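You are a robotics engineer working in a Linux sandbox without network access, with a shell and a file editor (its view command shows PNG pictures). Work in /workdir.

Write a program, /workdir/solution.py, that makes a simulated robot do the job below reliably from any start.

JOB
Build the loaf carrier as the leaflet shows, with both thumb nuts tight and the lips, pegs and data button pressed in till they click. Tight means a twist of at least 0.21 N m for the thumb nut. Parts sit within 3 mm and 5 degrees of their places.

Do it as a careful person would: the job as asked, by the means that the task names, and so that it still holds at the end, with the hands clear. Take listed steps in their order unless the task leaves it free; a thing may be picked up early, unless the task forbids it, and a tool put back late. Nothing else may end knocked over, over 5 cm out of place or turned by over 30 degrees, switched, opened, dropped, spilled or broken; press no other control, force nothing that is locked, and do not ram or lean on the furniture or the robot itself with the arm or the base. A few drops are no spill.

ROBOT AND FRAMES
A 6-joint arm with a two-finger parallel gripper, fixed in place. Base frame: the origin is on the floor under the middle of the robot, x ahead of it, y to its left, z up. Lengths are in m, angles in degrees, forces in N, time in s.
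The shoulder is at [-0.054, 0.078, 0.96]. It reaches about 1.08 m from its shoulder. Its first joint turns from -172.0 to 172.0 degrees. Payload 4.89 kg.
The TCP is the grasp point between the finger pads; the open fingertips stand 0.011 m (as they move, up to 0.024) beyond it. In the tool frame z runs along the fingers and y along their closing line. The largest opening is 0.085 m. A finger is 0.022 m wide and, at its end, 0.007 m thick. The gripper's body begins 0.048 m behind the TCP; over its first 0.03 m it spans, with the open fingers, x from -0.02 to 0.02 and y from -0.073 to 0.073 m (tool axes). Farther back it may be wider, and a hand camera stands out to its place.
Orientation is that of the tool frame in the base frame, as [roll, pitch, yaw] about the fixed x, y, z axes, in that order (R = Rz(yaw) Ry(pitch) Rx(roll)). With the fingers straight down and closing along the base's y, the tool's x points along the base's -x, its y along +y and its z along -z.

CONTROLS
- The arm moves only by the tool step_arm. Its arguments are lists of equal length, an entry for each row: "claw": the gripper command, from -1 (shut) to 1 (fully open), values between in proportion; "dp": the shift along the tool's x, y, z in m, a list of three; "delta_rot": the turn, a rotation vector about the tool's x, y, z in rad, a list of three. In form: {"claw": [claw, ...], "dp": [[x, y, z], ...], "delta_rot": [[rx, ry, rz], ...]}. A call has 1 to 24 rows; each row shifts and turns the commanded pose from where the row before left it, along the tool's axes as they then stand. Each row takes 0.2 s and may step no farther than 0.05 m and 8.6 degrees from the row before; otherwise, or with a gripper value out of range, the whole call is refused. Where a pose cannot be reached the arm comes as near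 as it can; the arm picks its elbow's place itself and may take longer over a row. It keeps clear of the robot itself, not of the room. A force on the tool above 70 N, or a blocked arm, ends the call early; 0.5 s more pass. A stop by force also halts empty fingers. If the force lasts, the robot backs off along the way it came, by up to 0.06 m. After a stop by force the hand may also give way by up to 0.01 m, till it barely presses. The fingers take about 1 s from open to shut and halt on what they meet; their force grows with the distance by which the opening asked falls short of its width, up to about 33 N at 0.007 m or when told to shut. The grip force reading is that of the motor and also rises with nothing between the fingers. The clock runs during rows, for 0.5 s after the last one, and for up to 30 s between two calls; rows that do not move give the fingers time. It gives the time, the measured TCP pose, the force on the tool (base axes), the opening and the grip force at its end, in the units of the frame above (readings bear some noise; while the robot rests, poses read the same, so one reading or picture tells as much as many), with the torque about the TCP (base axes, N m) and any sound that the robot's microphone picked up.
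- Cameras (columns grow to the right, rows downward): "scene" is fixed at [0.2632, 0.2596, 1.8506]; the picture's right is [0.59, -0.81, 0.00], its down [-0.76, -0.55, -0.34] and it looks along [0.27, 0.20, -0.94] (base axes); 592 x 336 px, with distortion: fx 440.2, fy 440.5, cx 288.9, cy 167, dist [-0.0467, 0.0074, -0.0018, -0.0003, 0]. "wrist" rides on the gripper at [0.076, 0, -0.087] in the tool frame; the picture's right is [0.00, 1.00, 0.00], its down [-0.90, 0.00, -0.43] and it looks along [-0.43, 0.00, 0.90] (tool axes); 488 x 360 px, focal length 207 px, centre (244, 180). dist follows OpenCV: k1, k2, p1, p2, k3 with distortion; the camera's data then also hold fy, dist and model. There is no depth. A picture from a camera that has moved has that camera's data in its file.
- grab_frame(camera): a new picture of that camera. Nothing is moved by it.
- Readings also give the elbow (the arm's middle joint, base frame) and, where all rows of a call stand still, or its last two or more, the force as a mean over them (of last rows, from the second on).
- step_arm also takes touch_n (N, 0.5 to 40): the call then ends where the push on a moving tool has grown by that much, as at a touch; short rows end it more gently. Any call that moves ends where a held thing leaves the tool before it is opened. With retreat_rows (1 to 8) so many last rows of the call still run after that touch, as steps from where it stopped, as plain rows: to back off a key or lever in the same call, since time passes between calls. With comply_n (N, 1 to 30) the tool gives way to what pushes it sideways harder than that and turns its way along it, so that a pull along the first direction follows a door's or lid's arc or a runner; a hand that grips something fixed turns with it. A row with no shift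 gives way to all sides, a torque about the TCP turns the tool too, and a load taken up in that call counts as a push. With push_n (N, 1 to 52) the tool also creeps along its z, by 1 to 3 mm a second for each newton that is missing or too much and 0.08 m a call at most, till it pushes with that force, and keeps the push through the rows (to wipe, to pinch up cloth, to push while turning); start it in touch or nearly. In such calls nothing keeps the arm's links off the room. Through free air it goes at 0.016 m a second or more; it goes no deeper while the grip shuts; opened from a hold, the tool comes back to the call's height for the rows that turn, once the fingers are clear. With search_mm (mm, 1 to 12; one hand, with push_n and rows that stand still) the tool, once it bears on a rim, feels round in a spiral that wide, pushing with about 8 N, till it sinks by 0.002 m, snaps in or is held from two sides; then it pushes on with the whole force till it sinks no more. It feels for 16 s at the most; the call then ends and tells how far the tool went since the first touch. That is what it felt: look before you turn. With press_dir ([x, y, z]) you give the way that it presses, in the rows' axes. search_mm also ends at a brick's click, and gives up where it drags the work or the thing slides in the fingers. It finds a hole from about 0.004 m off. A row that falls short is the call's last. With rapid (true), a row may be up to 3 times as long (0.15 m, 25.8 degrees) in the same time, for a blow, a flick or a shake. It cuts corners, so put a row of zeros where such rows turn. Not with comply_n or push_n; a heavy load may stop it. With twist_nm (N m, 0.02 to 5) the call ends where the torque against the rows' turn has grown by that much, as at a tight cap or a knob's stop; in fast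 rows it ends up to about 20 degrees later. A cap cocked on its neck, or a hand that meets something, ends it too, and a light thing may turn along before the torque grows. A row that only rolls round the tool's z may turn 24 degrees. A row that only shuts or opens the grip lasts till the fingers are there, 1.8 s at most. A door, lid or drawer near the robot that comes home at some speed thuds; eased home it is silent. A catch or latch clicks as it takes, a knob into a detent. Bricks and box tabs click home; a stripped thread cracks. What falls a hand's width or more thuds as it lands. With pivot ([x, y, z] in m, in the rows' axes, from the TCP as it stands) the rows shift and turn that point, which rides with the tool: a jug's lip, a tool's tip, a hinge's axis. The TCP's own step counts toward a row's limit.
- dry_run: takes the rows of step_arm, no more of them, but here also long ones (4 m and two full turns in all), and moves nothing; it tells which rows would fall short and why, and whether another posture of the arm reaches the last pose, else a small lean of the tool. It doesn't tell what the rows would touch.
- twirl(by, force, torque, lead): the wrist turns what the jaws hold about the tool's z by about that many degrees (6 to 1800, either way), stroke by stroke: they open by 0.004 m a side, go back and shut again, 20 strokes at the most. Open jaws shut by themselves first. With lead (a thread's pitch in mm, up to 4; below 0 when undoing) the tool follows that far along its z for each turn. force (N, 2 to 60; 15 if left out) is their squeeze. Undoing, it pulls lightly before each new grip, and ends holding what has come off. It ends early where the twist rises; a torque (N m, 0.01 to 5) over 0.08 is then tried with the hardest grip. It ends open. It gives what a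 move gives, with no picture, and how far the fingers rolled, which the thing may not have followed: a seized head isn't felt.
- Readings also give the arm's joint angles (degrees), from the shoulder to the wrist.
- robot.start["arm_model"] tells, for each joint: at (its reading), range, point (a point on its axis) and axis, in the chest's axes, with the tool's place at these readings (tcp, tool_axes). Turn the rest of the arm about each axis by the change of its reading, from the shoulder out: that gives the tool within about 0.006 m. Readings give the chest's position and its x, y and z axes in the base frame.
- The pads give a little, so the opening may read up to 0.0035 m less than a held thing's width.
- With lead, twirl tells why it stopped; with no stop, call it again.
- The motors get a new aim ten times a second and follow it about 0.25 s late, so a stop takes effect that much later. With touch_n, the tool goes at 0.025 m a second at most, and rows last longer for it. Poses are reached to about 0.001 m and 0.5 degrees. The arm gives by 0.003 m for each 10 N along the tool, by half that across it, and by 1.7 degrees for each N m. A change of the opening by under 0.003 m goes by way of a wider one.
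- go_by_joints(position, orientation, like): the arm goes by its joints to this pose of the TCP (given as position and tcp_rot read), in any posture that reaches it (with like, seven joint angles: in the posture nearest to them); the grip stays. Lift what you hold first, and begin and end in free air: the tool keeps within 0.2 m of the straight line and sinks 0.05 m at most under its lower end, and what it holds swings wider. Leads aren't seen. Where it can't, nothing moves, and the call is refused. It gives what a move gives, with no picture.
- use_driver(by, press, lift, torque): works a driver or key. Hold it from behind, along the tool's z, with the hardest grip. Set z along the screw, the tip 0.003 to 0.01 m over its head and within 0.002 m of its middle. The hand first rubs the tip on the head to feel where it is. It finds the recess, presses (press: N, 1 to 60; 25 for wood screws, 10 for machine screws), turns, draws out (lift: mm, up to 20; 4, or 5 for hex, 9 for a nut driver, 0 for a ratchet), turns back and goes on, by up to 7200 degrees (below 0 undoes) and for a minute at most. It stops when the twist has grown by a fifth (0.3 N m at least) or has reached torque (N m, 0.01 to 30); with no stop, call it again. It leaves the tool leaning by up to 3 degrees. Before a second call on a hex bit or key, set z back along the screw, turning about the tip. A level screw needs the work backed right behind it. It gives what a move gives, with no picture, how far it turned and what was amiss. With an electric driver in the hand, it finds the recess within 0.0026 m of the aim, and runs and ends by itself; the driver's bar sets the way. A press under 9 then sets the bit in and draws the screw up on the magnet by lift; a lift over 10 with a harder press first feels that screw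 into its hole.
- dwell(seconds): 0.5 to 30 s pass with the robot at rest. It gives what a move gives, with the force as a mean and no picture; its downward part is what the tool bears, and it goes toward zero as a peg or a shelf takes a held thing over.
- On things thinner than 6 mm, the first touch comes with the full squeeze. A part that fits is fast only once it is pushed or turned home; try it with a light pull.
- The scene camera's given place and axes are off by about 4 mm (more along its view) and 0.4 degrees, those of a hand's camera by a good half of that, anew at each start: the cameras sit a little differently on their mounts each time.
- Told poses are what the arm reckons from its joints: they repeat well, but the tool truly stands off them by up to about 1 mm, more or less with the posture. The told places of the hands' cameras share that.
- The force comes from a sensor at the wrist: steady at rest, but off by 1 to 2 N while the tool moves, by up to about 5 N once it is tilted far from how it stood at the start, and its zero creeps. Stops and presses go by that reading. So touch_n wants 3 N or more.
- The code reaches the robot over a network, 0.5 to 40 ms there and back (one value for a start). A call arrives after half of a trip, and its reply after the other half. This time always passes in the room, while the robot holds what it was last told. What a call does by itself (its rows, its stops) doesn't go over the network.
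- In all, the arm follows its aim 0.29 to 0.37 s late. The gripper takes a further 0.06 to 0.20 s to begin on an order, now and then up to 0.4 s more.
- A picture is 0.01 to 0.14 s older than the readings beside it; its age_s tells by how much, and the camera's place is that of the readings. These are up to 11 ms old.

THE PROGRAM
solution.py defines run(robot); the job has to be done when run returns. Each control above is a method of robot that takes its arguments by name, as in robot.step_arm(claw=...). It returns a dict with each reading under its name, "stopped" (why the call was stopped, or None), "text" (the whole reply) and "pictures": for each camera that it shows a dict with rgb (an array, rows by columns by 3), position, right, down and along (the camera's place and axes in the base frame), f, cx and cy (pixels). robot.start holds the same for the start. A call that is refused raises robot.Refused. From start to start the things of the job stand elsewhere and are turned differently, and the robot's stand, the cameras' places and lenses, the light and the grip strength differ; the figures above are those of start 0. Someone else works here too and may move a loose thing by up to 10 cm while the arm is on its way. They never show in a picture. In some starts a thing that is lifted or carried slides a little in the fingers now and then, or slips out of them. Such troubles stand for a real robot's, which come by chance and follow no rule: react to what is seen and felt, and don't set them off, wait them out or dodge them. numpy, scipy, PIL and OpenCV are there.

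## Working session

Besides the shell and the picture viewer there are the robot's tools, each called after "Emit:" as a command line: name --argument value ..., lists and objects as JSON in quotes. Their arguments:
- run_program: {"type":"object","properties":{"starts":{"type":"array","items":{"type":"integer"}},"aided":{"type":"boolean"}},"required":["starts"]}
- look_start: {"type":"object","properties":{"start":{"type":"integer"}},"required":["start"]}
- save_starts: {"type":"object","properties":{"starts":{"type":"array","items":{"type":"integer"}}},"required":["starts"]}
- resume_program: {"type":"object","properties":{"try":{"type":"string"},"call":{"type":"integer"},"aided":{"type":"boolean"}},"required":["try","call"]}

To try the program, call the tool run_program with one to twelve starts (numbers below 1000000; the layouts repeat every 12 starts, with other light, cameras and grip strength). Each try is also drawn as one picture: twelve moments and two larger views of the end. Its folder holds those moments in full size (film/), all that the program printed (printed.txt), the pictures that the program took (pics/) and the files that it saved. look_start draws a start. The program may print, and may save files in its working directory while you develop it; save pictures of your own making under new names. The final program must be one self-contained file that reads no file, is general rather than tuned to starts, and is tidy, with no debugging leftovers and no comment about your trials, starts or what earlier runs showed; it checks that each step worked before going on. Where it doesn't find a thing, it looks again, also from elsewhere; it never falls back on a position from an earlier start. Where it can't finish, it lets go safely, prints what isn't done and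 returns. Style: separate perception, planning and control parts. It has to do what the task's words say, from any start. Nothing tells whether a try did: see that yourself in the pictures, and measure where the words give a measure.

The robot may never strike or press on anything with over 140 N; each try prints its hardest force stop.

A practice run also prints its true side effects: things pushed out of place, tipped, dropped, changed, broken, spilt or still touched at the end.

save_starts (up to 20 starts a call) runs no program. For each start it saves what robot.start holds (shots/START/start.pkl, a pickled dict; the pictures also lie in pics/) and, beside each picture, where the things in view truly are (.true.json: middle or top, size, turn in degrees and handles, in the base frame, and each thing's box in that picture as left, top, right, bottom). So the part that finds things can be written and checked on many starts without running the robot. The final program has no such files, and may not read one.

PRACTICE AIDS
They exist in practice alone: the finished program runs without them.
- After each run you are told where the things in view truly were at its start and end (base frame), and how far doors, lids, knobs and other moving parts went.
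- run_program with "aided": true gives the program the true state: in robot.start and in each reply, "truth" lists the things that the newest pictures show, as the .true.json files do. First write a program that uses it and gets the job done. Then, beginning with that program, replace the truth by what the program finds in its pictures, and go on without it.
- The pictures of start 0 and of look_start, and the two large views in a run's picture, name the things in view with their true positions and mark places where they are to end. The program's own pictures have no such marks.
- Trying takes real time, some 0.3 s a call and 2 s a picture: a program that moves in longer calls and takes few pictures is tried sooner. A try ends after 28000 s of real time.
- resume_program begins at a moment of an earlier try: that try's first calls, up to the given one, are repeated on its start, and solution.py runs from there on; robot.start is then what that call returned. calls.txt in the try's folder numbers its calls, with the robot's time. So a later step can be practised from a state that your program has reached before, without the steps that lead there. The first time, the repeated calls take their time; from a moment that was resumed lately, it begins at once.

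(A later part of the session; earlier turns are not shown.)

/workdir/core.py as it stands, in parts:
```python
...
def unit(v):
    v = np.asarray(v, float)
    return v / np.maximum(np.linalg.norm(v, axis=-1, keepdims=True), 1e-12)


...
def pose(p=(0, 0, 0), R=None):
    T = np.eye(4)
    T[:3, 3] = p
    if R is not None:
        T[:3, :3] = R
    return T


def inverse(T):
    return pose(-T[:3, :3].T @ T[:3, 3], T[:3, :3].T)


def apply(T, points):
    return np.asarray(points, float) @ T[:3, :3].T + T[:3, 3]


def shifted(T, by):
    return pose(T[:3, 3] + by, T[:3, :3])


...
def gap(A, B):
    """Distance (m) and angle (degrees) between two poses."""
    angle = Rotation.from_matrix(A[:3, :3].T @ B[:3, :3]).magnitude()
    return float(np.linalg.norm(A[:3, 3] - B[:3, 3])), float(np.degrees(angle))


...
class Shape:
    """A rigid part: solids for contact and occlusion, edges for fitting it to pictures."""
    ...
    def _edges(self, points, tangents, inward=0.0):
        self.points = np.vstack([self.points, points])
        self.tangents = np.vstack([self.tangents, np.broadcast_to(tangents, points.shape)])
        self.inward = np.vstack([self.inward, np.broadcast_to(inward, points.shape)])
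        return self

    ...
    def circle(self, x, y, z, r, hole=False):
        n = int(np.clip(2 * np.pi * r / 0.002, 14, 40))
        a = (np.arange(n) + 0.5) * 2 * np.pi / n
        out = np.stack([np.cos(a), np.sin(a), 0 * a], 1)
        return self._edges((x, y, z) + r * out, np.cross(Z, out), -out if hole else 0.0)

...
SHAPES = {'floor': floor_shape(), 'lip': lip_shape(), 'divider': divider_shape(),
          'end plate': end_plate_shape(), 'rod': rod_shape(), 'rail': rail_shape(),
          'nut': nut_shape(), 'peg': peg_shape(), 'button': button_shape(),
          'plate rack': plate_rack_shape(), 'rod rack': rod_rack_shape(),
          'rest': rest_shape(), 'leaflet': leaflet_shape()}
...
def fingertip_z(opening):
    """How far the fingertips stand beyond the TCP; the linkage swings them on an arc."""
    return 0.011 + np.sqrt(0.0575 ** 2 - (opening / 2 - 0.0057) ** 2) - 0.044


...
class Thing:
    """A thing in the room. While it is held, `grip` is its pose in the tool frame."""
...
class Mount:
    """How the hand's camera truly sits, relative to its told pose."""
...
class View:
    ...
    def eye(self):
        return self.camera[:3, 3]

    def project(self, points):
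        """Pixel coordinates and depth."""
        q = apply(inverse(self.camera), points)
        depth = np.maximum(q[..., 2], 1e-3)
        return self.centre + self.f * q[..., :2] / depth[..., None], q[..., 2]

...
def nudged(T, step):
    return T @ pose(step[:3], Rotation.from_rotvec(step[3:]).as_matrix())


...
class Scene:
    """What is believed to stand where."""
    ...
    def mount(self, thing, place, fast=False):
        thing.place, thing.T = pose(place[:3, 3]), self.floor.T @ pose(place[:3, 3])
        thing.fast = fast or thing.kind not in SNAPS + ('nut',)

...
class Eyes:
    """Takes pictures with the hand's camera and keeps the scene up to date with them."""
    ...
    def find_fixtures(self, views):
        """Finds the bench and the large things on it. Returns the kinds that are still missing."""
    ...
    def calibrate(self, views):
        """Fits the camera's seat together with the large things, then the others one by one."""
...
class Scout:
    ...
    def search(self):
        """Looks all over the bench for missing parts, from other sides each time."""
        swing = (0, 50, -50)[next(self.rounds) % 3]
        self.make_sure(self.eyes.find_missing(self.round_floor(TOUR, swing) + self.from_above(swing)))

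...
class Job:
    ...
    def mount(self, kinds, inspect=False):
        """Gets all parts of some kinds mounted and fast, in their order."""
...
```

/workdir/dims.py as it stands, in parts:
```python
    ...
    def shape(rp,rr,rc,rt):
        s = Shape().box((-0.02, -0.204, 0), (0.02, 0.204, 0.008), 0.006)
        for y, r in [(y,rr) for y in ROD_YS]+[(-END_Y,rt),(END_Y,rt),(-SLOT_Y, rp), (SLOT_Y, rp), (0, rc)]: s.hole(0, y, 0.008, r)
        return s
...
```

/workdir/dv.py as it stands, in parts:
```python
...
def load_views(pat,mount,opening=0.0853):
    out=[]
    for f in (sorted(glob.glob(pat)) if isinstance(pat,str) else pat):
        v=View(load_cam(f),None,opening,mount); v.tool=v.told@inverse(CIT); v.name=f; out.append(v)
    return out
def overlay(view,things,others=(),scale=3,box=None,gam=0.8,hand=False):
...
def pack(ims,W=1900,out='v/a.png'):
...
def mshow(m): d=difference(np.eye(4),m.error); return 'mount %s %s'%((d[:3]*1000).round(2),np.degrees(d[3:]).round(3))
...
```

```bash
cd /workdir && ls runs/017_start0/pics | grep png | tr '\n' ' ' | cut -c1-1500; cat runs/017_start0/pics/641_wrist.json 2>/dev/null | head -c 1200; ls runs/017_start0; head -c 1500 runs/017_start0/calls.txt
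```

```text
000_scene.png 000_wrist.png 001_wrist.png 005_wrist.png 007_wrist.png 010_wrist.png 012_wrist.png 016_wrist.png 019_wrist.png 021_wrist.png 024_wrist.png 026_wrist.png 030_wrist.png 032_wrist.png 035_wrist.png 037_wrist.png 040_wrist.png 042_wrist.png 045_wrist.png 048_wrist.png 054_wrist.png 056_wrist.png 087_wrist.png 090_wrist.png 092_wrist.png 095_wrist.png 097_wrist.png 100_wrist.png 1028_wrist.png 1030_wrist.png 1035_wrist.png 1037_wrist.png 1043_wrist.png 1046_wrist.png 1048_wrist.png 1050_wrist.png 1052_wrist.png 1055_wrist.png 1057_wrist.png 1059_wrist.png 105_wrist.png 1061_wrist.png 1063_wrist.png 1070_wrist.png 1072_wrist.png 1074_wrist.png 1076_wrist.png 1083_wrist.png 1085_wrist.png 1087_wrist.png 1089_wrist.png 108_wrist.png 1096_wrist.png 1098_wrist.png 1100_wrist.png 1103_wrist.png 110_wrist.png 1111_wrist.png 1113_wrist.png 1115_wrist.png 1117_wrist.png 1125_wrist.png 1127_wrist.png 1129_wrist.png 1131_wrist.png 1138_wrist.png 1140_wrist.png 1142_wrist.png 1144_wrist.png 1151_wrist.png 1153_wrist.png 1156_wrist.png 1158_wrist.png 1165_wrist.png 1167_wrist.png 1169_wrist.png 1171_wrist.png 1178_wrist.png 117_wrist.png 1180_wrist.png 1182_wrist.png 1184_wrist.png 1192_wrist.png 1194_wrist.png 1196_wrist.png 1198_wrist.png 119_wrist.png 1205_wrist.png 1208_wrist.png 1210_wrist.png 1212_wrist.png 1219_wrist.png 1221_wrist.png 1223_wrist.png 1225_wrist.png 1232_wrist.png 1234_wrist.png 1236_wrist.png 1238_wrist.png 1245_wrist.png 1247_wrist.png 1249_wrist.png 125
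calls.txt
film
film.png
pics
printed.txt
solution.py
1 0.0 s grab_frame
2 1.5 s step_arm
3 6.8 s step_arm
4 6.8 s grab_frame
5 10.2 s step_arm
6 10.3 s grab_frame
7 13.7 s step_arm
8 13.7 s grab_frame
9 17.2 s step_arm
10 17.2 s grab_frame
11 29.5 s step_arm
12 31.5 s step_arm
13 31.5 s grab_frame
14 35.4 s step_arm
15 35.4 s grab_frame
16 38.5 s step_arm
17 38.5 s grab_frame
18 42.6 s step_arm
19 42.6 s grab_frame
20 46.9 s step_arm
21 46.9 s grab_frame
22 52.4 s step_arm
23 53.9 s step_arm
24 53.9 s grab_frame
25 56.6 s step_arm
26 56.6 s grab_frame
27 59.7 s step_arm
28 59.7 s grab_frame
29 63.4 s step_arm
30 63.4 s grab_frame
31 66.3 s step_arm
32 66.3 s grab_frame
33 69.2 s step_arm
34 69.2 s grab_frame
35 72.8 s step_arm
36 72.8 s grab_frame
37 86.1 s step_arm
38 86.1 s grab_frame
39 87.2 s step_arm
40 89.2 s step_arm
41 90.4 s step_arm
42 92.2 s step_arm
43 92.3 s grab_frame
44 96.0 s step_arm
45 96.0 s grab_frame
46 97.4 s step_arm
47 98.5 s step_arm
48 100.2 s step_arm
49 101.7 s step_arm
50 102.5 s step_arm
51 103.3 s step_arm
52 105.1 s step_arm
53 106.5 s step_arm
54 107.4 s step_arm
55 108.2 s step_arm
56 110.0 s step_arm
57 111.6 s step_arm
58 112.4 s step_arm
59 113.4 s step_arm
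60 115.2 s step_arm
61 116.7 s step_arm
62 117.5 s step_arm
63 118.3 s step_arm
64 120.0 s step_arm
65 121.5 s step_arm
66 122.3 s step_arm
67 123.1 s step_arm
68 125.7 s step_arm
69 126.9 s step_arm
70 128.8 s step_arm
71 128.8 s grab_frame
72 132.1 s step_arm
73 132.1 s grab_frame
74 137.2 s step_arm
75 137.3 s grab_frame
76 141.0 s ste
```

```bash
cd /workdir && cat > ds.py <<'EOF'
# dataset of in-hand views from logged runs
from dv import *
import re, os
def nums(s): return np.array([float(x) for x in re.findall(r'-?\d+\.?\d*(?:e-?\d+)?',s)])
def parse_pose(line):
    m=re.search(r'(lip|divider|end plate|rod|rail|nut|peg|button|floor)(\(hand\))? \[([^\]]*)\] \[([^\]]*)\] m([\d.]+)',line)
    return m.group(1),pose(nums(m.group(3))/1000,Rotation.from_euler('xyz',nums(m.group(4)),True).as_matrix()),float(m.group(5))
def records(run):
    pics=sorted(glob.glob(f'runs/{run}/pics/*_wrist.png'),key=lambda f:int(os.path.basename(f).split('_')[0]))[1:]
    k=-1; w=0.0853; mount=Mount(); out=[]; call=0; carry=None; was=None; n=0
    for line in open(f'runs/{run}/printed.txt'):
        m=re.match(r'  #(\d+) ',line)
        if m:
            call=int(m.group(1))
            if line.strip().endswith('pic'): k+=1
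            else:
                mm=re.search(r' w([\d.]+)',line)
                if mm: w=float(mm.group(1))/1000
        elif line.startswith(' mount'):
            mount.error=nudged(np.eye(4),nums(line)/1000)
        elif 'CARRY' in line: carry=call; n=0
        elif line.startswith(' was'): was=parse_pose(line)
        elif line.startswith(' hand'):
            kind,G,match=parse_pose(line)
            tb=re.search(r'TRUE-believed \[([^\]]*)\] yaw (\S+) tilt (\S+)',line)
            if n==0: first=was[1]
            out.append(dict(run=run,call=call,pic=pics[k],w=w,mount=mount,kind=kind,was=was[1],first=first,grip=G,match=match,slid='slid=True' in line,carry=carry,n=n,
                            tb=None if not tb else (nums(tb.group(1))/1000,float(tb.group(2)),float(tb.group(3)))))
            n+=1
    return out
def view_of(r): return load_views([r['pic']],r['mount'],r['w'])[0]
def held(r,G):
    t=Thing(r['kind'],np.eye(4)); t.grip=G; return t
def true_mid(r,v):
    if r['tb'] is None: return None
    return apply(inverse(v.tool),apply(v.tool@r['grip'],SHAPES[r['kind']].middle)+r['tb'][0])
if __name__=='__main__':
    import sys
    for run in sys.argv[1:]:
        for r in records(run):
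            v=view_of(r); tm=true_mid(r,v)
            nm=apply(r['first'],SHAPES[r['kind']].middle)
            print(run[-2:],r['call'],r['kind'],r['n'],'slid' if r['slid'] else '    ',r['match'],None if tm is None else ((tm-nm)*1000).round(1),r['tb'] and r['tb'][2],'est',((apply(r['grip'],SHAPES[r['kind']].middle)-nm)*1000).round(1),round(gap(r['grip'],r['first'])[1],1))
EOF
python3 ds.py 017_start0 017_start9 | sed -E 's/  +/ /g' | cut -c1-110
```

```text
Traceback (most recent call last):
  File "/workdir/ds.py", line 40, in <module>
    for r in records(run):
             ~~~~~~~^^^^^
  File "/workdir/ds.py", line 20, in records
    mount.error=nudged(np.eye(4),nums(line)/1000)
                ~~~~~~^^^^^^^^^^^^^^^^^^^^^^^^^^^
  File "/workdir/core.py", line 714, in nudged
    return T @ pose(step[:3], Rotation.from_rotvec(step[3:]).as_matrix())
                              ~~~~~~~~~~~~~~~~~~~~^^^^^^^^^^
  File "scipy/spatial/transform/_rotation.pyx", line 1280, in scipy.spatial.transform._rotation.Rotation.from_rotvec
ValueError: Expected `rot_vec` to have shape (3,) or (N, 3), got (4,)
```

```bash
cd /workdir && grep " mount" runs/017_start*/printed.txt; sed -i 's|nudged(np.eye(4),nums(line)/1000)|nudged(np.eye(4),nums(line)[:6]/1000)|' ds.py && python3 ds.py 017_start0 017_start9 | sed -E 's/  +/ /g; s/\[ /[/g' | cut -c1-110
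```

```text
runs/017_start0/printed.txt: mount [ 1.3  1.1 -2.2  1.8  5.6  1.7] (2.0s)
runs/017_start0/printed.txt:Not mounted and fast: 1 x rod, 1 x rail, 2 x nut, 1 x button, 2 x peg.
runs/017_start6/printed.txt: mount [-0.9  1.3  2.8  2.2  1.3 -1.1] (1.9s)
runs/017_start7/printed.txt: mount [-1.1 -1.4  1.7 -2.8  0.6 -0.9] (2.2s)
runs/017_start9/printed.txt: mount [ 1.1 -1.  -2.6 -1.1  4.  -2.8] (2.0s)
runs/017_start9/printed.txt:Not mounted and fast: 1 x rod, 1 x rail, 2 x nut, 1 x button, 2 x peg.
t0 43 lip 0 0.53 [0.7 0.3 -0.9] 0.0 est [-0.5 -0.2 -0. ] 0.2
t0 45 lip 1 0.7 [0.6 0.6 -1. ] 0.0 est [-0.5 -0.8 0. ] 0.5
t0 86 lip 0 slid 0.64 [1.9 -0. -0.9] 0.0 est [-7. -0.7 10. ] 9.0
t0 88 lip 1 slid 0.84 [0.5 0.5 -1. ] 9.0 est [-0.1 -1.3 -0.7] 0.5
t0 90 lip 2 0.83 [0.6 0. -0.4] 0.0 est [-0.1 -1.4 -0.7] 0.6
t0 103 lip 0 0.5 [-0.7 0. 1. ] 0.0 est [-0.9 -0.1 -0. ] 1.7
t0 105 lip 1 0.65 [-0.7 -0.1 1.5] 1.0 est [-1.1 -0.4 0.1] 0.9
t0 127 peg 0 0.46 None None est [0.1 -0.1 0. ] 0.0
t0 129 peg 1 0.49 None None est [0.4 -0.2 0. ] 0.2
t0 157 divider 0 0.62 [1.8 -0.1 0. ] 0.0 est [0.1 -0.3 0.1] 0.2
t0 159 divider 1 0.79 [1.5 -0.1 -0.2] 0.0 est [0. -0.8 0.1] 0.6
t0 173 divider 0 0.58 [-0.1 -0.7 0.3] 0.0 est [-0.6 -0.4 -0.1] 0.3
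t0 176 divider 1 0.77 [0.8 0.2 -0.2] 0.0 est [-1.1 -1. -0.1] 1.0
t0 189 end plate 0 0.4 [0.3 0.4 -0.7] 1.0 est [1. -0.1 -0.6] 1.6
t0 191 end plate 1 0.47 [0.6 0.5 -0.6] 1.0 est [-0.5 -0.3 -0.2] 0.5
t0 206 end plate 0 slid 0.47 [-0.2 0.3 -1.6] 1.0 est [-11. -0. 14.2] 3.9
t0 208 end plate 1 0.43 [-0.2 -0.6 -1.2] 3.0 est [-10.9 -0.2 14.2] 3.9
t0 271 end plate 2 0.37 [0. -0.3 1.4] 1.0 est [-12.8 -0.3 13.9] 3.3
t0 340 end plate 3 slid 0.39 [-0.5 -0.5 5.6] 4.0 est [-11.8 -0.3 19.5] 13.6
t0 342 end plate 4 0.45 [-0.4 -0.5 5. ] 6.0 est [-8.8 -0.8 18.5] 11.2
t0 354 end plate 0 0.61 [2. 0.1 -0.7] 1.0 est [0.1 -0.5 0. ] 0.4
t0 357 end plate 1 0.76 [2.4 0.1 -0.4] 1.0 est [-0.1 -0.5 -0.1] 1.0
t0 380 end plate 2 0.78 [1.2 -0. -0.6] 1.0 est [-0.3 -1.3 0.1] 0.8
t0 405 end plate 3 0.85 [1.4 0.3 -0.2] 1.0 est [-0.6 -1.4 0.2] 1.0
t0 417 end plate 0 0.51 [0.9 0.7 -0.5] 0.0 est [-0.2 -0.4 0. ] 0.3
t0 420 end plate 1 0.74 [0.9 0.5 -0.9] 0.0 est [-0.7 -0.5 -0.2] 1.0
t0 447 end plate 2 0.82 [0.9 -0.3 2.2] 2.0 est [-1.3 -1.1 0.5] 2.4
t0 471 end plate 3 0.86 [-0. 0.4 2.6] 1.0 est [-1.8 -1.4 0.9] 3.4
t0 483 end plate 0 0.61 [1.9 0. -0.5] 0.0 est [0.3 -0.4 0. ] 0.5
t0 486 end plate 1 0.7 [1.8 -0.1 -0.9] 1.0 est [0.1 -0.6 0.1] 0.8
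t0 522 end plate 2 0.73 [0.6 -0.4 5. ] 2.0 est [-1. -1.1 0.7] 3.2
t0 554 end plate 3 0.82 [1.2 0.5 4.8] 1.0 est [-1. -1.4 0.9] 3.4
t0 566 end plate 0 0.64 [1.5 0.8 -0.3] 0.0 est [0. -0.4 0.1] 0.5
t0 569 end plate 1 0.75 [2.1 0.2 5. ] 1.0 est [0. -1. 0.7] 2.9
t0 627 end plate 2 slid 0.59 [0.7 -0.1 15.3] 3.0 est [3.4 -0.8 6.4] 2.7
t0 629 end plate 3 slid 0.84 [0.8 -0.2 16. ] 4.0 est [-1.3 -1.3 16.1] 6.4
t0 631 end plate 4 0.85 [1.2 -0. 15.4] 0.0 est [-0.9 -1.5 16. ] 5.9
t0 646 rod 0 slid 0.51 [1.8 -0.4 0.2] 0.0 est [-13.4 -0.4 -2. ] 14.0
t0 648 rod 1 0.51 [1.5 0.2 0.4] 14.0 est [-13.1 -0.5 -2.2] 14.3
t0 705 rod 0 slid 0.46 [1.3 0.5 0.7] 0.0 est [-14. -0.2 -4. ] 16.0
t0 707 rod 1 0.54 [1.5 0.7 0.5] 16.0 est [-10.8 -0.5 -3.4] 13.6
t0 775 rod 2 0.53 [2.8 0.2 2.5] 17.0 est [-10.7 -0.6 -3.3] 12.8
t0 825 rod 0 slid 0.51 [1.6 0.8 0.2] 0.0 est [-13.8 -0.3 -4.3] 15.9
t0 827 rod 1 0.53 [1.7 0.4 -0.1] 16.0 est [-12.2 -0.5 -4. ] 14.5
t0 872 rod 0 slid 0.52 [1.9 0.1 0. ] 0.0 est [-9.8 -0.3 -8.6] 16.0
t0 874 rod 1 0.43 [1. 0.1 2.3] 16.0 est [-8.2 -0.6 -8.7] 16.2
t0 923 rod 0 slid 0.47 [1.7 0.3 0.4] 0.0 est [-13.7 -0.3 -4.5] 15.9
t0 925 rod 1 0.62 [1.4 0.2 -0.2] 16.0 est [-11.6 -0.4 -4. ] 14.0
t0 974 rod 0 0.59 [1.3 0.5 -0.1] 0.0 est [3.4 -0.7 0. ] 0.8
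t0 976 rod 1 0.67 [-0. 0.1 0.1] 1.0 est [1.6 -0.9 0.1] 1.3
t9 58 lip 0 0.83 [-0.1 0.2 0.5] 0.0 est [0.6 0.4 -0. ] 0.2
t9 60 lip 1 0.8 [-0. 0.1 0.4] 0.0 est [0.5 0.5 -0.1] 0.6
t9 73 lip 0 0.88 [-0.3 0.8 0.5] 0.0 est [-0.2 0.4 0. ] 0.8
t9 76 lip 1 0.84 [-0.4 -0.4 0.2] 1.0 est [-0.2 0.4 0.1] 0.7
t9 89 lip 0 0.89 [1.2 0.2 0.1] 0.0 est [0.5 0.3 0.2] 0.9
t9 91 lip 1 0.65 [-0.8 0. 2.6] 3.0 est [-1.4 0.3 -0.1] 0.3
t9 113 peg 0 0.43 None None est [-0.5 0.2 0.1] 0.1
t9 115 peg 1 0.64 None None est [-0.2 0.4 0.1] 0.6
t9 129 divider 0 0.7 [-0.6 0.1 0.1] 0.0 est [-0.5 0.3 0. ] 0.5
t9 131 divider 1 0.74 [0. 0.4 0.3] 0.0 est [-0.6 0.3 0. ] 0.5
t9 144 divider 0 0.68 [0. -0.3 0.6] 0.0 est [-0.5 0.2 0. ] 0.6
t9 146 divider 1 0.67 [-0.3 -0.2 4.7] 1.0 est [-1.6 0.3 -0. ] 3.8
t9 148 divider 2 0.68 [0.2 -0.1 4.9] 4.0 est [-2.1 0.3 0.1] 4.3
t9 216 divider 3 slid 0.78 [-0.7 -0.1 9.6] 4.0 est [-3. 0.4 12. ] 1.7
t9 218 divider 4 0.81 [-0.4 0.1 9.5] 2.0 est [-3.2 0.3 12.1] 1.6
t9 251 end plate 0 0.85 [1. 0.4 0.3] 0.0 est [0.2 0.3 -0.1] 0.3
t9 253 end plate 1 0.83 [0.1 0.4 0.5] 0.0 est [0.2 0.3 0.1] 0.6
t9 276 end plate 2 0.84 [0.4 -0.4 -0.1] 0.0 est [0.2 0.3 0.1] 0.6
t9 291 end plate 0 0.84 [-0.2 -0.5 0.2] 0.0 est [-0.1 0.3 0.1] 0.2
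t9 294 end plate 1 0.83 [-0.6 -0.2 0. ] 0.0 est [-0.1 0.3 0.2] 0.6
t9 325 end plate 2 0.81 [0.8 -0.4 5.8] 0.0 est [1.2 0.2 0.6] 2.4
t9 348 end plate 3 0.8 [0.7 -0.2 5.6] 1.0 est [1. 0.2 0.7] 2.7
t9 411 end plate 4 0.77 [1.6 -0.1 4.6] 5.0 est [2.2 0.2 0.3] 1.0
t9 423 end plate 0 0.85 [0. -0.4 -0.1] 0.0 est [0.1 0.3 0.1] 0.5
t9 425 end plate 1 0.84 [0.7 0.1 0.1] 1.0 est [0.1 0.2 0.2] 0.6
t9 448 end plate 2 0.83 [-0.1 -0.1 0.2] 0.0 est [0.2 0.3 0.2] 0.7
t9 463 rod 0 0.57 [-0.4 0. 0.5] 0.0 est [0.5 0.2 0. ] 0.1
t9 465 rod 1 0.51 [-0.4 -0.4 -0.3] 0.0 est [-0.2 0.3 0.1] 0.5
t9 478 rod 0 0.56 [-0.3 -0.6 0.7] 0.0 est [0.8 0.1 -0. ] 0.1
t9 480 rod 1 0.45 [-0.1 0.2 -0.1] 0.0 est [0.1 0.2 0.1] 0.6
t9 493 rod 0 0.59 [-0.9 -0.4 0.8] 0.0 est [0.7 0.2 0. ] 0.0
t9 495 rod 1 0.44 [0. -0.2 0.8] 0.0 est [-1.4 0.3 0. ] 1.8
t9 563 rod 2 0.44 [5.3 0.1 -0.5] 12.0 est [0.6 0.3 0.2] 0.1
t9 632 rod 3 slid 0.64 [9.9 0.5 -1.2] 21.0 est [6.1 0.5 -1.1] 15.1
t9 634 rod 4 0.56 [9.7 -0.2 -1.6] 6.0 est [8.5 0.5 -1.4] 18.0
t9 711 rod 0 0.52 [-0.6 -0.3 0.7] 0.0 est [0.9 0.1 0.1] 0.2
t9 713 rod 1 0.44 [-0.2 -0.4 0.3] 0.0 est [0.9 0.1 0.1] 0.3
t9 726 rod 0 0.5 [-1. 0.1 0.3] 0.0 est [0.5 0.1 0. ] 0.2
t9 728 rod 1 0.49 [-0.7 0.3 0.4] 0.0 est [0.2 0.2 0.1] 0.4
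t9 741 rod 0 0.45 [-0.5 -0.2 18. ] 0.0 est [4. -0. 0.] 1.8
t9 744 rod 1 0.53 [0.4 0.5 18.8] 2.0 est [3.7 0.1 0. ] 2.0
t9 789 rod 0 slid 0.61 [2.8 -0.9 -2.3] 90.0 est [7.5 -0.1 17.4] 13.8
t9 792 rod 1 slid 0.58 [4.1 0.1 -1.1] 167.0 est [20.1 0.1 18.4] 26.1
t9 794 rod 2 slid 0.64 [3.1 0. -0.8] 155.0 est [9.5 0.3 14.5] 12.5
t9 796 rod 3 slid 0.74 [3.6 0.1 -0.9] 168.0 est [20.1 0.3 18.8] 22.0
t9 798 rod 4 0.76 [3.6 0.7 -1. ] 159.0 est [20.3 0.4 18.8] 22.3
```

```bash
cd /workdir && cat > t15.py <<'EOF'
from ds import *
import sys
ims=[]
for spec in sys.argv[1:]:
    run,calls=spec.split(':')
    R={r['call']:r for r in records(run)}
    for c in map(int,calls.split(',')):
        r=R[c]; v=view_of(r)
        box=(184,120,304,300) if r['kind']!='lip' else (144,100,344,300)
        ims+=[overlay(v,[],box=box,scale=3),overlay(v,[held(r,r['first'])],box=box,scale=3),overlay(v,[held(r,r['grip'])],box=box,scale=3)]
pack(ims,W=2200)
EOF
python3 t15.py 017_start0:646,648,206,208
```

```text
(no output)
```

View /workdir/v/a.png

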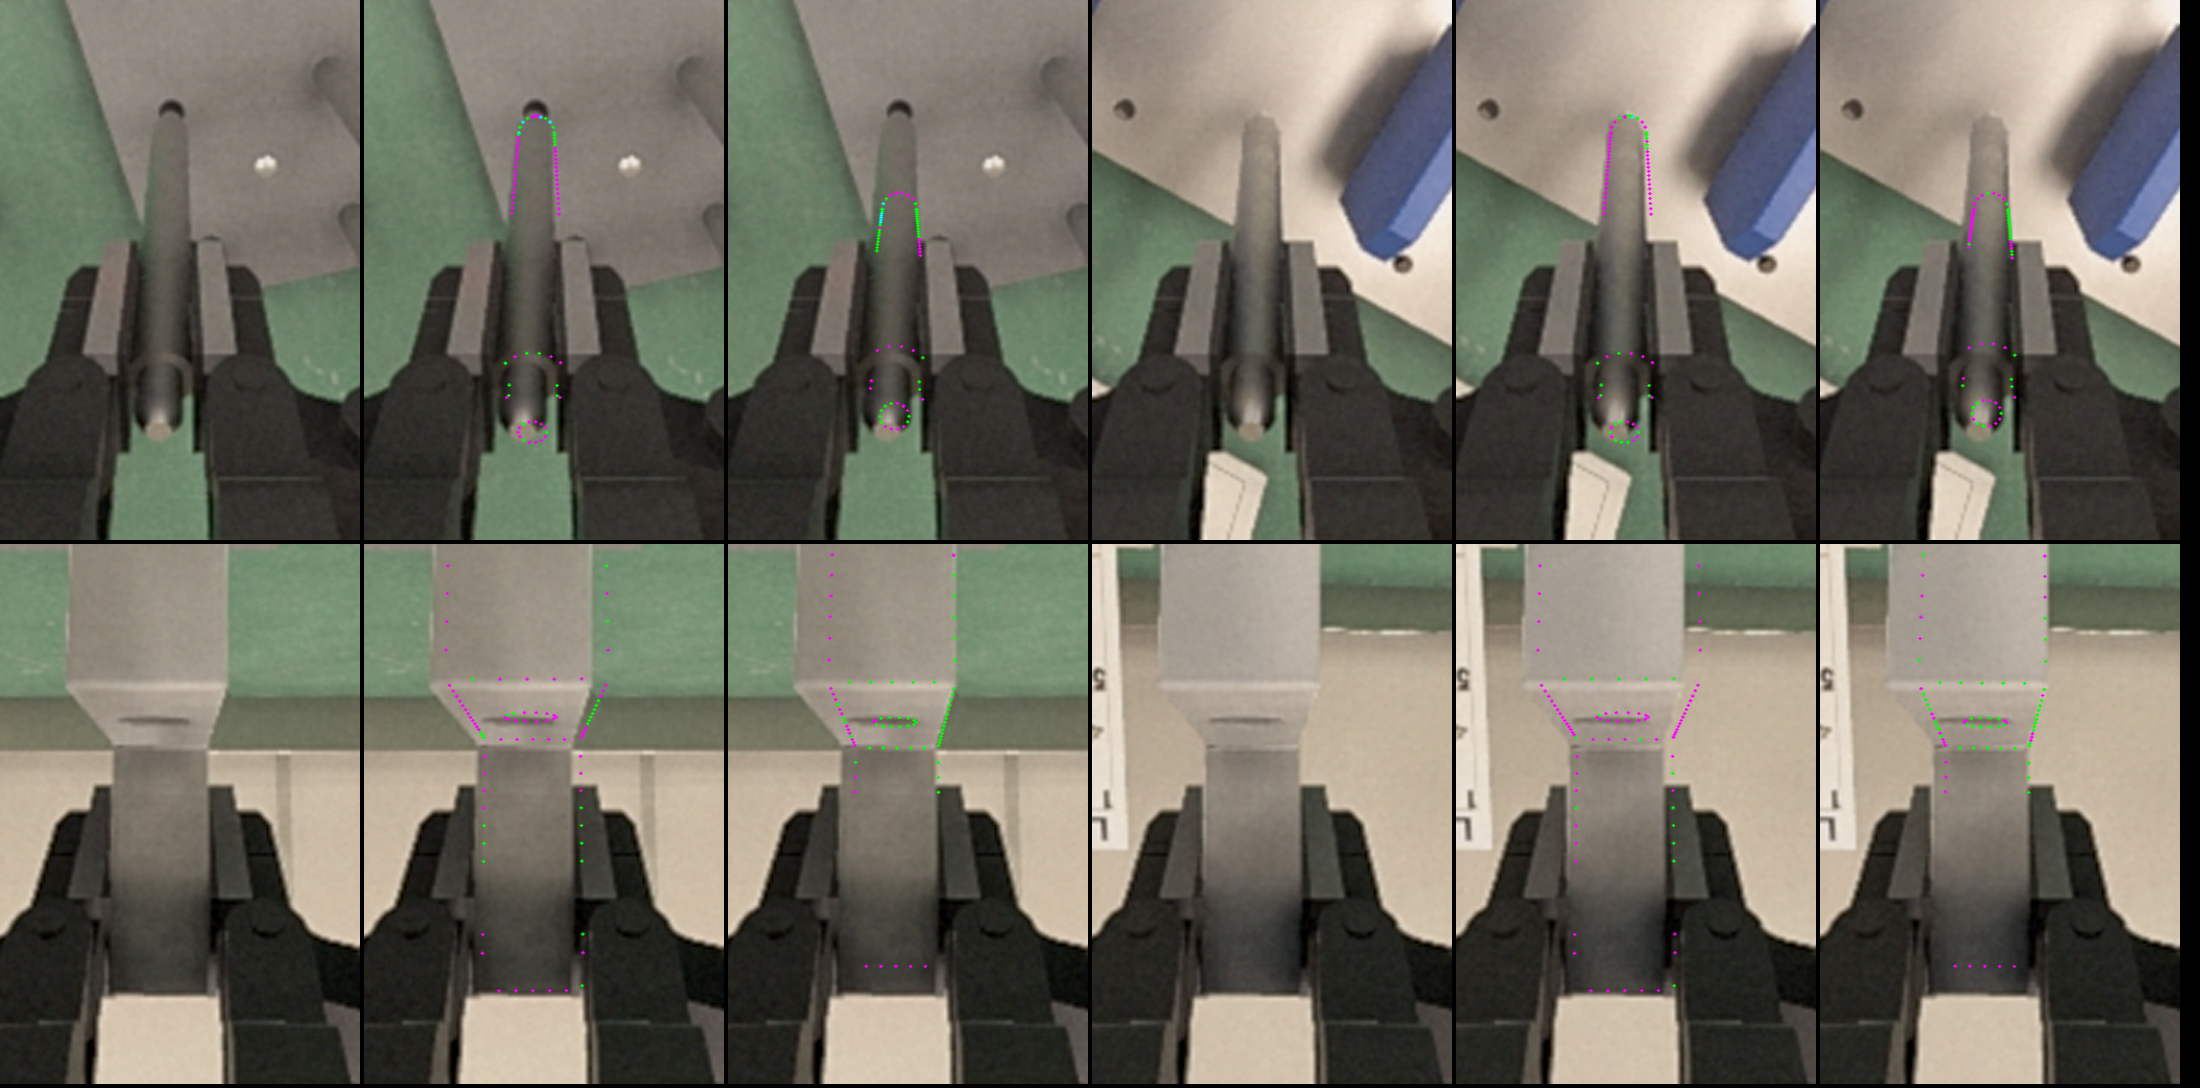

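```bash
cd /workdir && cat > t16.py <<'EOF'
from ds import *
import sys
def survey(run,n=17):
    pics=sorted(glob.glob(f'runs/{run}/pics/*_wrist.png'),key=lambda f:int(os.path.basename(f).split('_')[0]))[:n]
    return load_views(pics,Mount())
def pad_shape(opening=0.0853):
    s=Shape(); tip=fingertip_z(opening); y=opening/2
    for k in (-1,1):
        a,b=sorted((k*y,k*(y+0.007)))
        s.box((-0.011,a,tip-0.0375),(0.011,b,tip),0.002)
    return s
if __name__=='__main__':
    ims=[]
    for run in ('017_start0','017_start9'):
        V=survey(run); v=V[0]
        print(v.f,v.centre,(inverse(v.tool)@v.told)[:3,3],fingertip_z(0.0853))
        v.rgb=np.mean([u.rgb for u in V],axis=0).astype(np.uint8)
        for box in ((100,180,190,290),(298,180,388,290)):
            S=6
            im=overlay(v,[],scale=S,gam=0.6)
            px=v.project(apply(v.tool,pad_shape().points))[0]
            im2=im.copy()
            for p in px: cv2.circle(im2,tuple(np.round(((p+0.5)*S-0.5)*8).astype(int)),10,(255,0,255),-1,cv2.LINE_AA,3)
            ims+=[i[box[1]*S:box[3]*S,box[0]*S:box[2]*S] for i in (im,im2)]
    pack(ims,W=2200)
EOF
python3 t16.py
```

```text
206.6 [243.5 179.5] [ 0.0756 -0.     -0.0866] 0.011056185717785424
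206.6 [243.5 179.5] [ 0.0756 -0.     -0.0866] 0.011056185717785424
```

View /workdir/v/a.png

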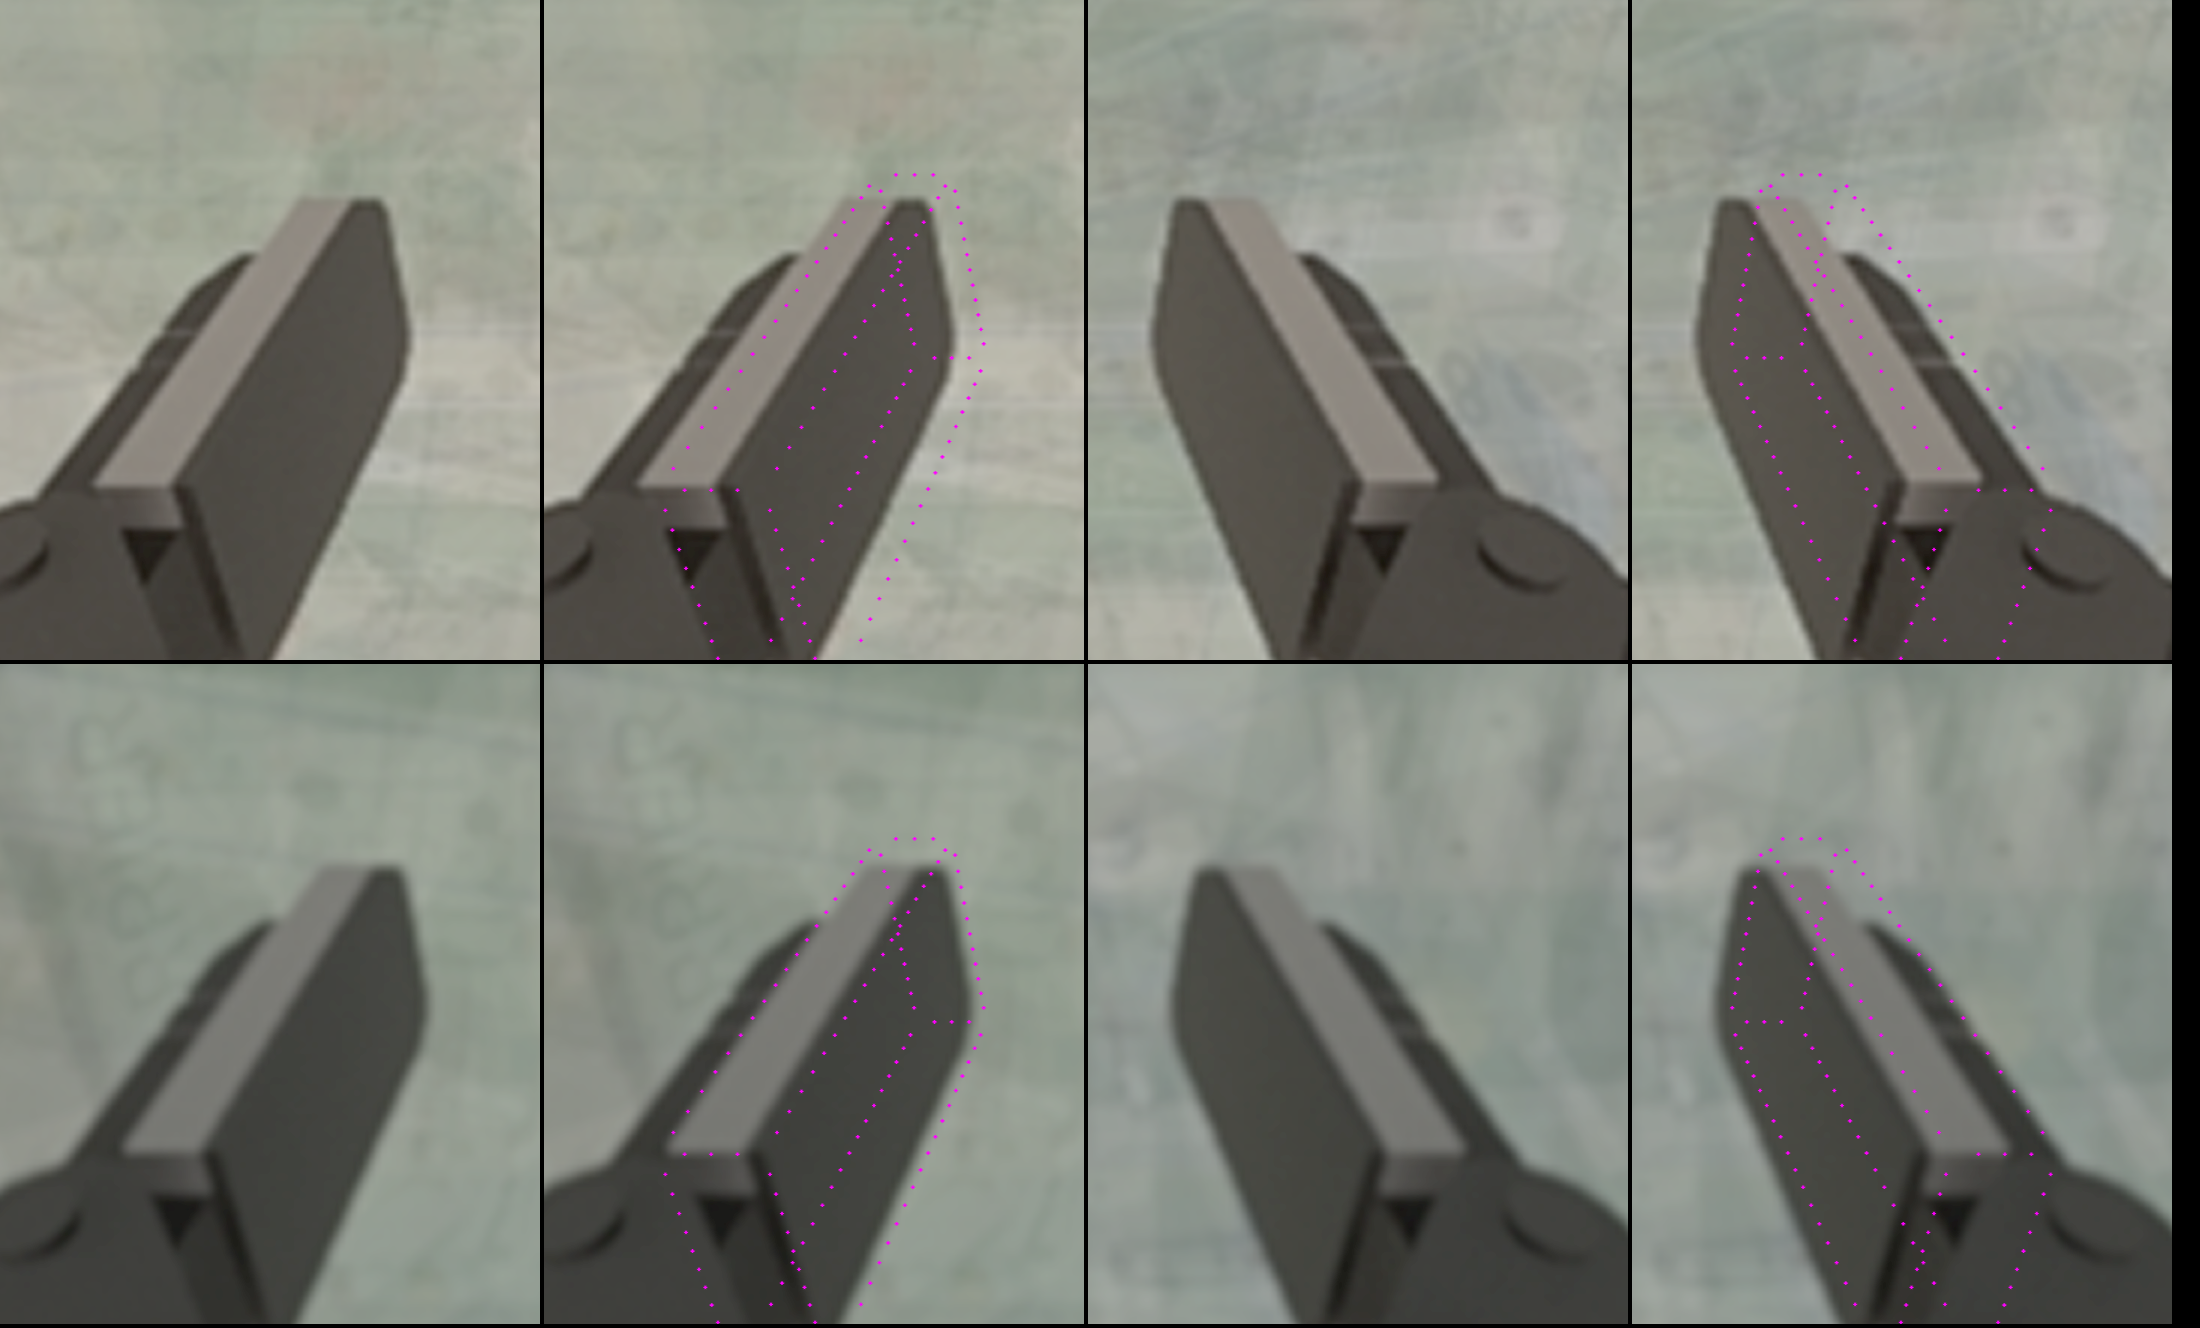

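```bash
cd /workdir && cat > t17.py <<'EOF'
from t16 import *
import pickle
RUNS=[f'016_start{s}' for s in range(12,24)]+[f'017_start{s}' for s in (0,6,7,9)]
def eyes_for(mount):
    e=Eyes.__new__(Eyes); e.scene=Scene(); e.mount=mount; return e
if __name__=='__main__':
  for run in RUNS[int(sys.argv[1])::2]:
    V=survey(run); e=eyes_for(V[0].mount)
    miss=e.find_fixtures(V[1:5]); pre=[(t.kind,t.T.copy()) for t in e.scene.things]
    e.calibrate(V)
    print(run,len(V),miss,mshow(e.mount))
    pickle.dump((pre,[(t.kind,t.T) for t in e.scene.things],e.mount.error),open(f'/tmp/cal_{run}.pkl','wb'))
EOF
(python3 t17.py 0 & python3 t17.py 1; wait) | sort
```

```text
016_start12 17 [] mount [-1.05  0.09 -1.67] [ 0.055 -0.081  0.213]
016_start13 17 [] mount [-1.27  1.31 -2.89] [-0.183  0.053  0.036]
016_start14 17 [] mount [-1.59  0.   -6.82] [ 0.087 -0.239 -0.045]
016_start15 17 [] mount [ 0.14 -0.16 -4.08] [ 0.104 -0.084 -0.05 ]
016_start16 17 [] mount [-0.33 -0.15  0.45] [ 0.13  -0.099  0.095]
016_start17 17 [] mount [-0.66 -0.3  -4.02] [ 0.082 -0.094 -0.098]
016_start18 17 [] mount [2.23 0.75 1.12] [-0.029  0.123 -0.023]
016_start19 17 [] mount [-1.17 -3.1  -4.36] [-0.247  0.104 -0.164]
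016_start20 17 [] mount [-0.36  0.93 -0.64] [-0.01   0.001 -0.025]
016_start21 17 [] mount [ 1.39 -4.08  0.21] [-0.002  0.101  0.11 ]
016_start22 17 [] mount [ 0.15  0.42 -6.1 ] [-0.065 -0.129  0.052]
016_start23 17 [] mount [-0.44 -0.74  0.15] [-0.214  0.164 -0.141]
017_start0 17 [] mount [ 1.22  1.08 -2.23] [0.089 0.317 0.082]
017_start6 17 [] mount [-0.92  1.26  2.85] [ 0.132  0.067 -0.042]
017_start7 17 [] mount [-1.17 -1.49  1.76] [-0.162  0.045 -0.033]
017_start9 17 [] mount [ 1.09 -0.97 -2.59] [-0.058  0.226 -0.158]
```

```bash
cd /workdir && cat > t18.py <<'EOF'
from t17 import *
from scipy.optimize import least_squares
def pads(p):
    a,b,t,u,yi,xf,ts=p/1000; s=Shape(); y0=0.0853/2; lab=[]
    for k in (-1,1):
        for name,A,B,n in (('in',(0.011,k*(y0+a),u+0.002),(0.011,k*(y0+a),t-0.002),16),('out',(0.011,k*(y0+b),u+0.002),(0.011,k*(y0+b),t-0.012),12),
                  ('bot',(0.011,k*(y0+a+0.001),u),(0.011,k*(y0+b-0.001),u),6),('top',(0.011,k*(y0+a+0.001),t),(0.011,k*(y0+b-0.001),t),4),
                  ('far',(xf,k*(y0+yi),-0.024),(xf,k*(y0+yi),0.005),14),('tip',(-0.007,k*(y0+yi),ts),(0.007,k*(y0+yi),ts),8)):
            A,B=np.array(A),np.array(B); q=(np.arange(n)+0.5)/n
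            s._edges(A+q[:,None]*(B-A),unit(B-A)); lab+=[name]*n
    return s,np.array(lab)
data=[]
for run in RUNS:
    V=survey(run); v=V[0]; v.rgb=np.mean([u.rgb for u in V],axis=0).astype(np.float32); v.tool=np.eye(4); v.told=CIT
    err=pickle.load(open(f'/tmp/cal_{run}.pkl','rb'))[2]; v.mount.error=err.copy(); data.append((run,v,err))
p=np.array([1.3,7.5,10.5,-26.5,0,-11,10.5]); D=np.zeros((len(data),3))
class E2(Edges):
    def __init__(s,shape,v):
        s.view=v; s.thing=Thing('x',np.eye(4),shape); s.local=shape.points
        px=v.project(s.local)[0]; al=v.project(s.local+1e-4*shape.tangents)[0]-px
        s.normals=unit(al)[:,::-1]*(1,-1); s.dark_side=np.zeros(len(px)); s.weight=np.ones(len(px))
for radius in (5,4,3,2,1.5,1.5):
    s,lab=pads(p); E=[]
    for (run,v,err),d in zip(data,D):
        v.mount.error=shifted(err,d/1000); e=E2(s,v); e.match(radius); E.append(e)
    def res(x,split=False):
        s,_=pads(x[:7]); out=[]
        for (run,v,err),d,e in zip(data,x[7:].reshape(-1,3),E):
            v.mount.error=shifted(err,d/1000)
            out.append(((v.project(s.points)[0]-e.target)*e.normals).sum(1)*np.sqrt(e.trust))
        if split: return np.array(out)
        return np.r_[np.concatenate(out),x[7:]*0.3,(x[4]-0)*3,(x[5]+11)*1]
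    r=least_squares(res,np.r_[p,D.ravel()],loss='soft_l1',f_scale=0.3); p,D=r.x[:7],r.x[7:].reshape(-1,3)
print(p.round(2)); R=res(r.x,True)
for (run,v,err),d,rr in zip(data,D,R): print(run,d.round(2),'->',(err[:3,3]*1000+d).round(1),rr.std().round(3))
for n in dict.fromkeys(lab): print(n,R[:,lab==n].std().round(3),np.mean([e.trust[lab==n].mean() for e in E]).round(2))
print((np.array([e[:3,3] for _,_,e in data])*1000+D).mean(0))
EOF
python3 t18.py
```

```text
[  1.35   6.58   7.42 -26.46   0.04 -10.94  11.03]
016_start12 [-0.09  0.15  0.01] -> [-1.1  0.2 -1.7] 0.069
016_start13 [-0.12 -0.16  0.63] -> [-1.4  1.2 -2.3] 0.062
016_start14 [-0.    0.26 -0.01] -> [-1.6  0.3 -6.8] 0.099
016_start15 [-0.12 -0.06  0.32] -> [ 0.  -0.2 -3.8] 0.072
016_start16 [-0.09 -0.05  0.19] -> [-0.4 -0.2  0.6] 0.067
016_start17 [ 0.01 -0.47  0.83] -> [-0.7 -0.8 -3.2] 0.081
016_start18 [ 0.02  0.26 -0.27] -> [2.3 1.  0.8] 0.055
016_start19 [0.08 0.47 0.16] -> [-1.1 -2.6 -4.2] 0.109
016_start20 [ 0.15  0.54 -0.36] -> [-0.2  1.5 -1. ] 0.075
016_start21 [ 0.34  0.49 -0.31] -> [ 1.7 -3.6 -0.1] 0.058
016_start22 [-0.12  0.52 -0.41] -> [ 0.   0.9 -6.5] 0.092
016_start23 [ 0.27  0.64 -0.32] -> [-0.2 -0.1 -0.2] 0.129
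017_start0 [ 1.45 -1.35  0.03] -> [ 2.7 -0.3 -2.2] 0.084
017_start6 [-0.03  0.26  0.1 ] -> [-1.   1.5  2.9] 0.062
017_start7 [-0.32 -0.09  0.05] -> [-1.5 -1.6  1.8] 0.091
017_start9 [-0.25  0.11  0.45] -> [ 0.8 -0.9 -2.1] 0.177
in 0.104 1.0
out 0.063 1.0
bot 0.075 1.0
top 0.114 0.96
far 0.095 1.0
tip 0.086 1.0
[-0.09904153 -0.2260275  -1.73635547]
```

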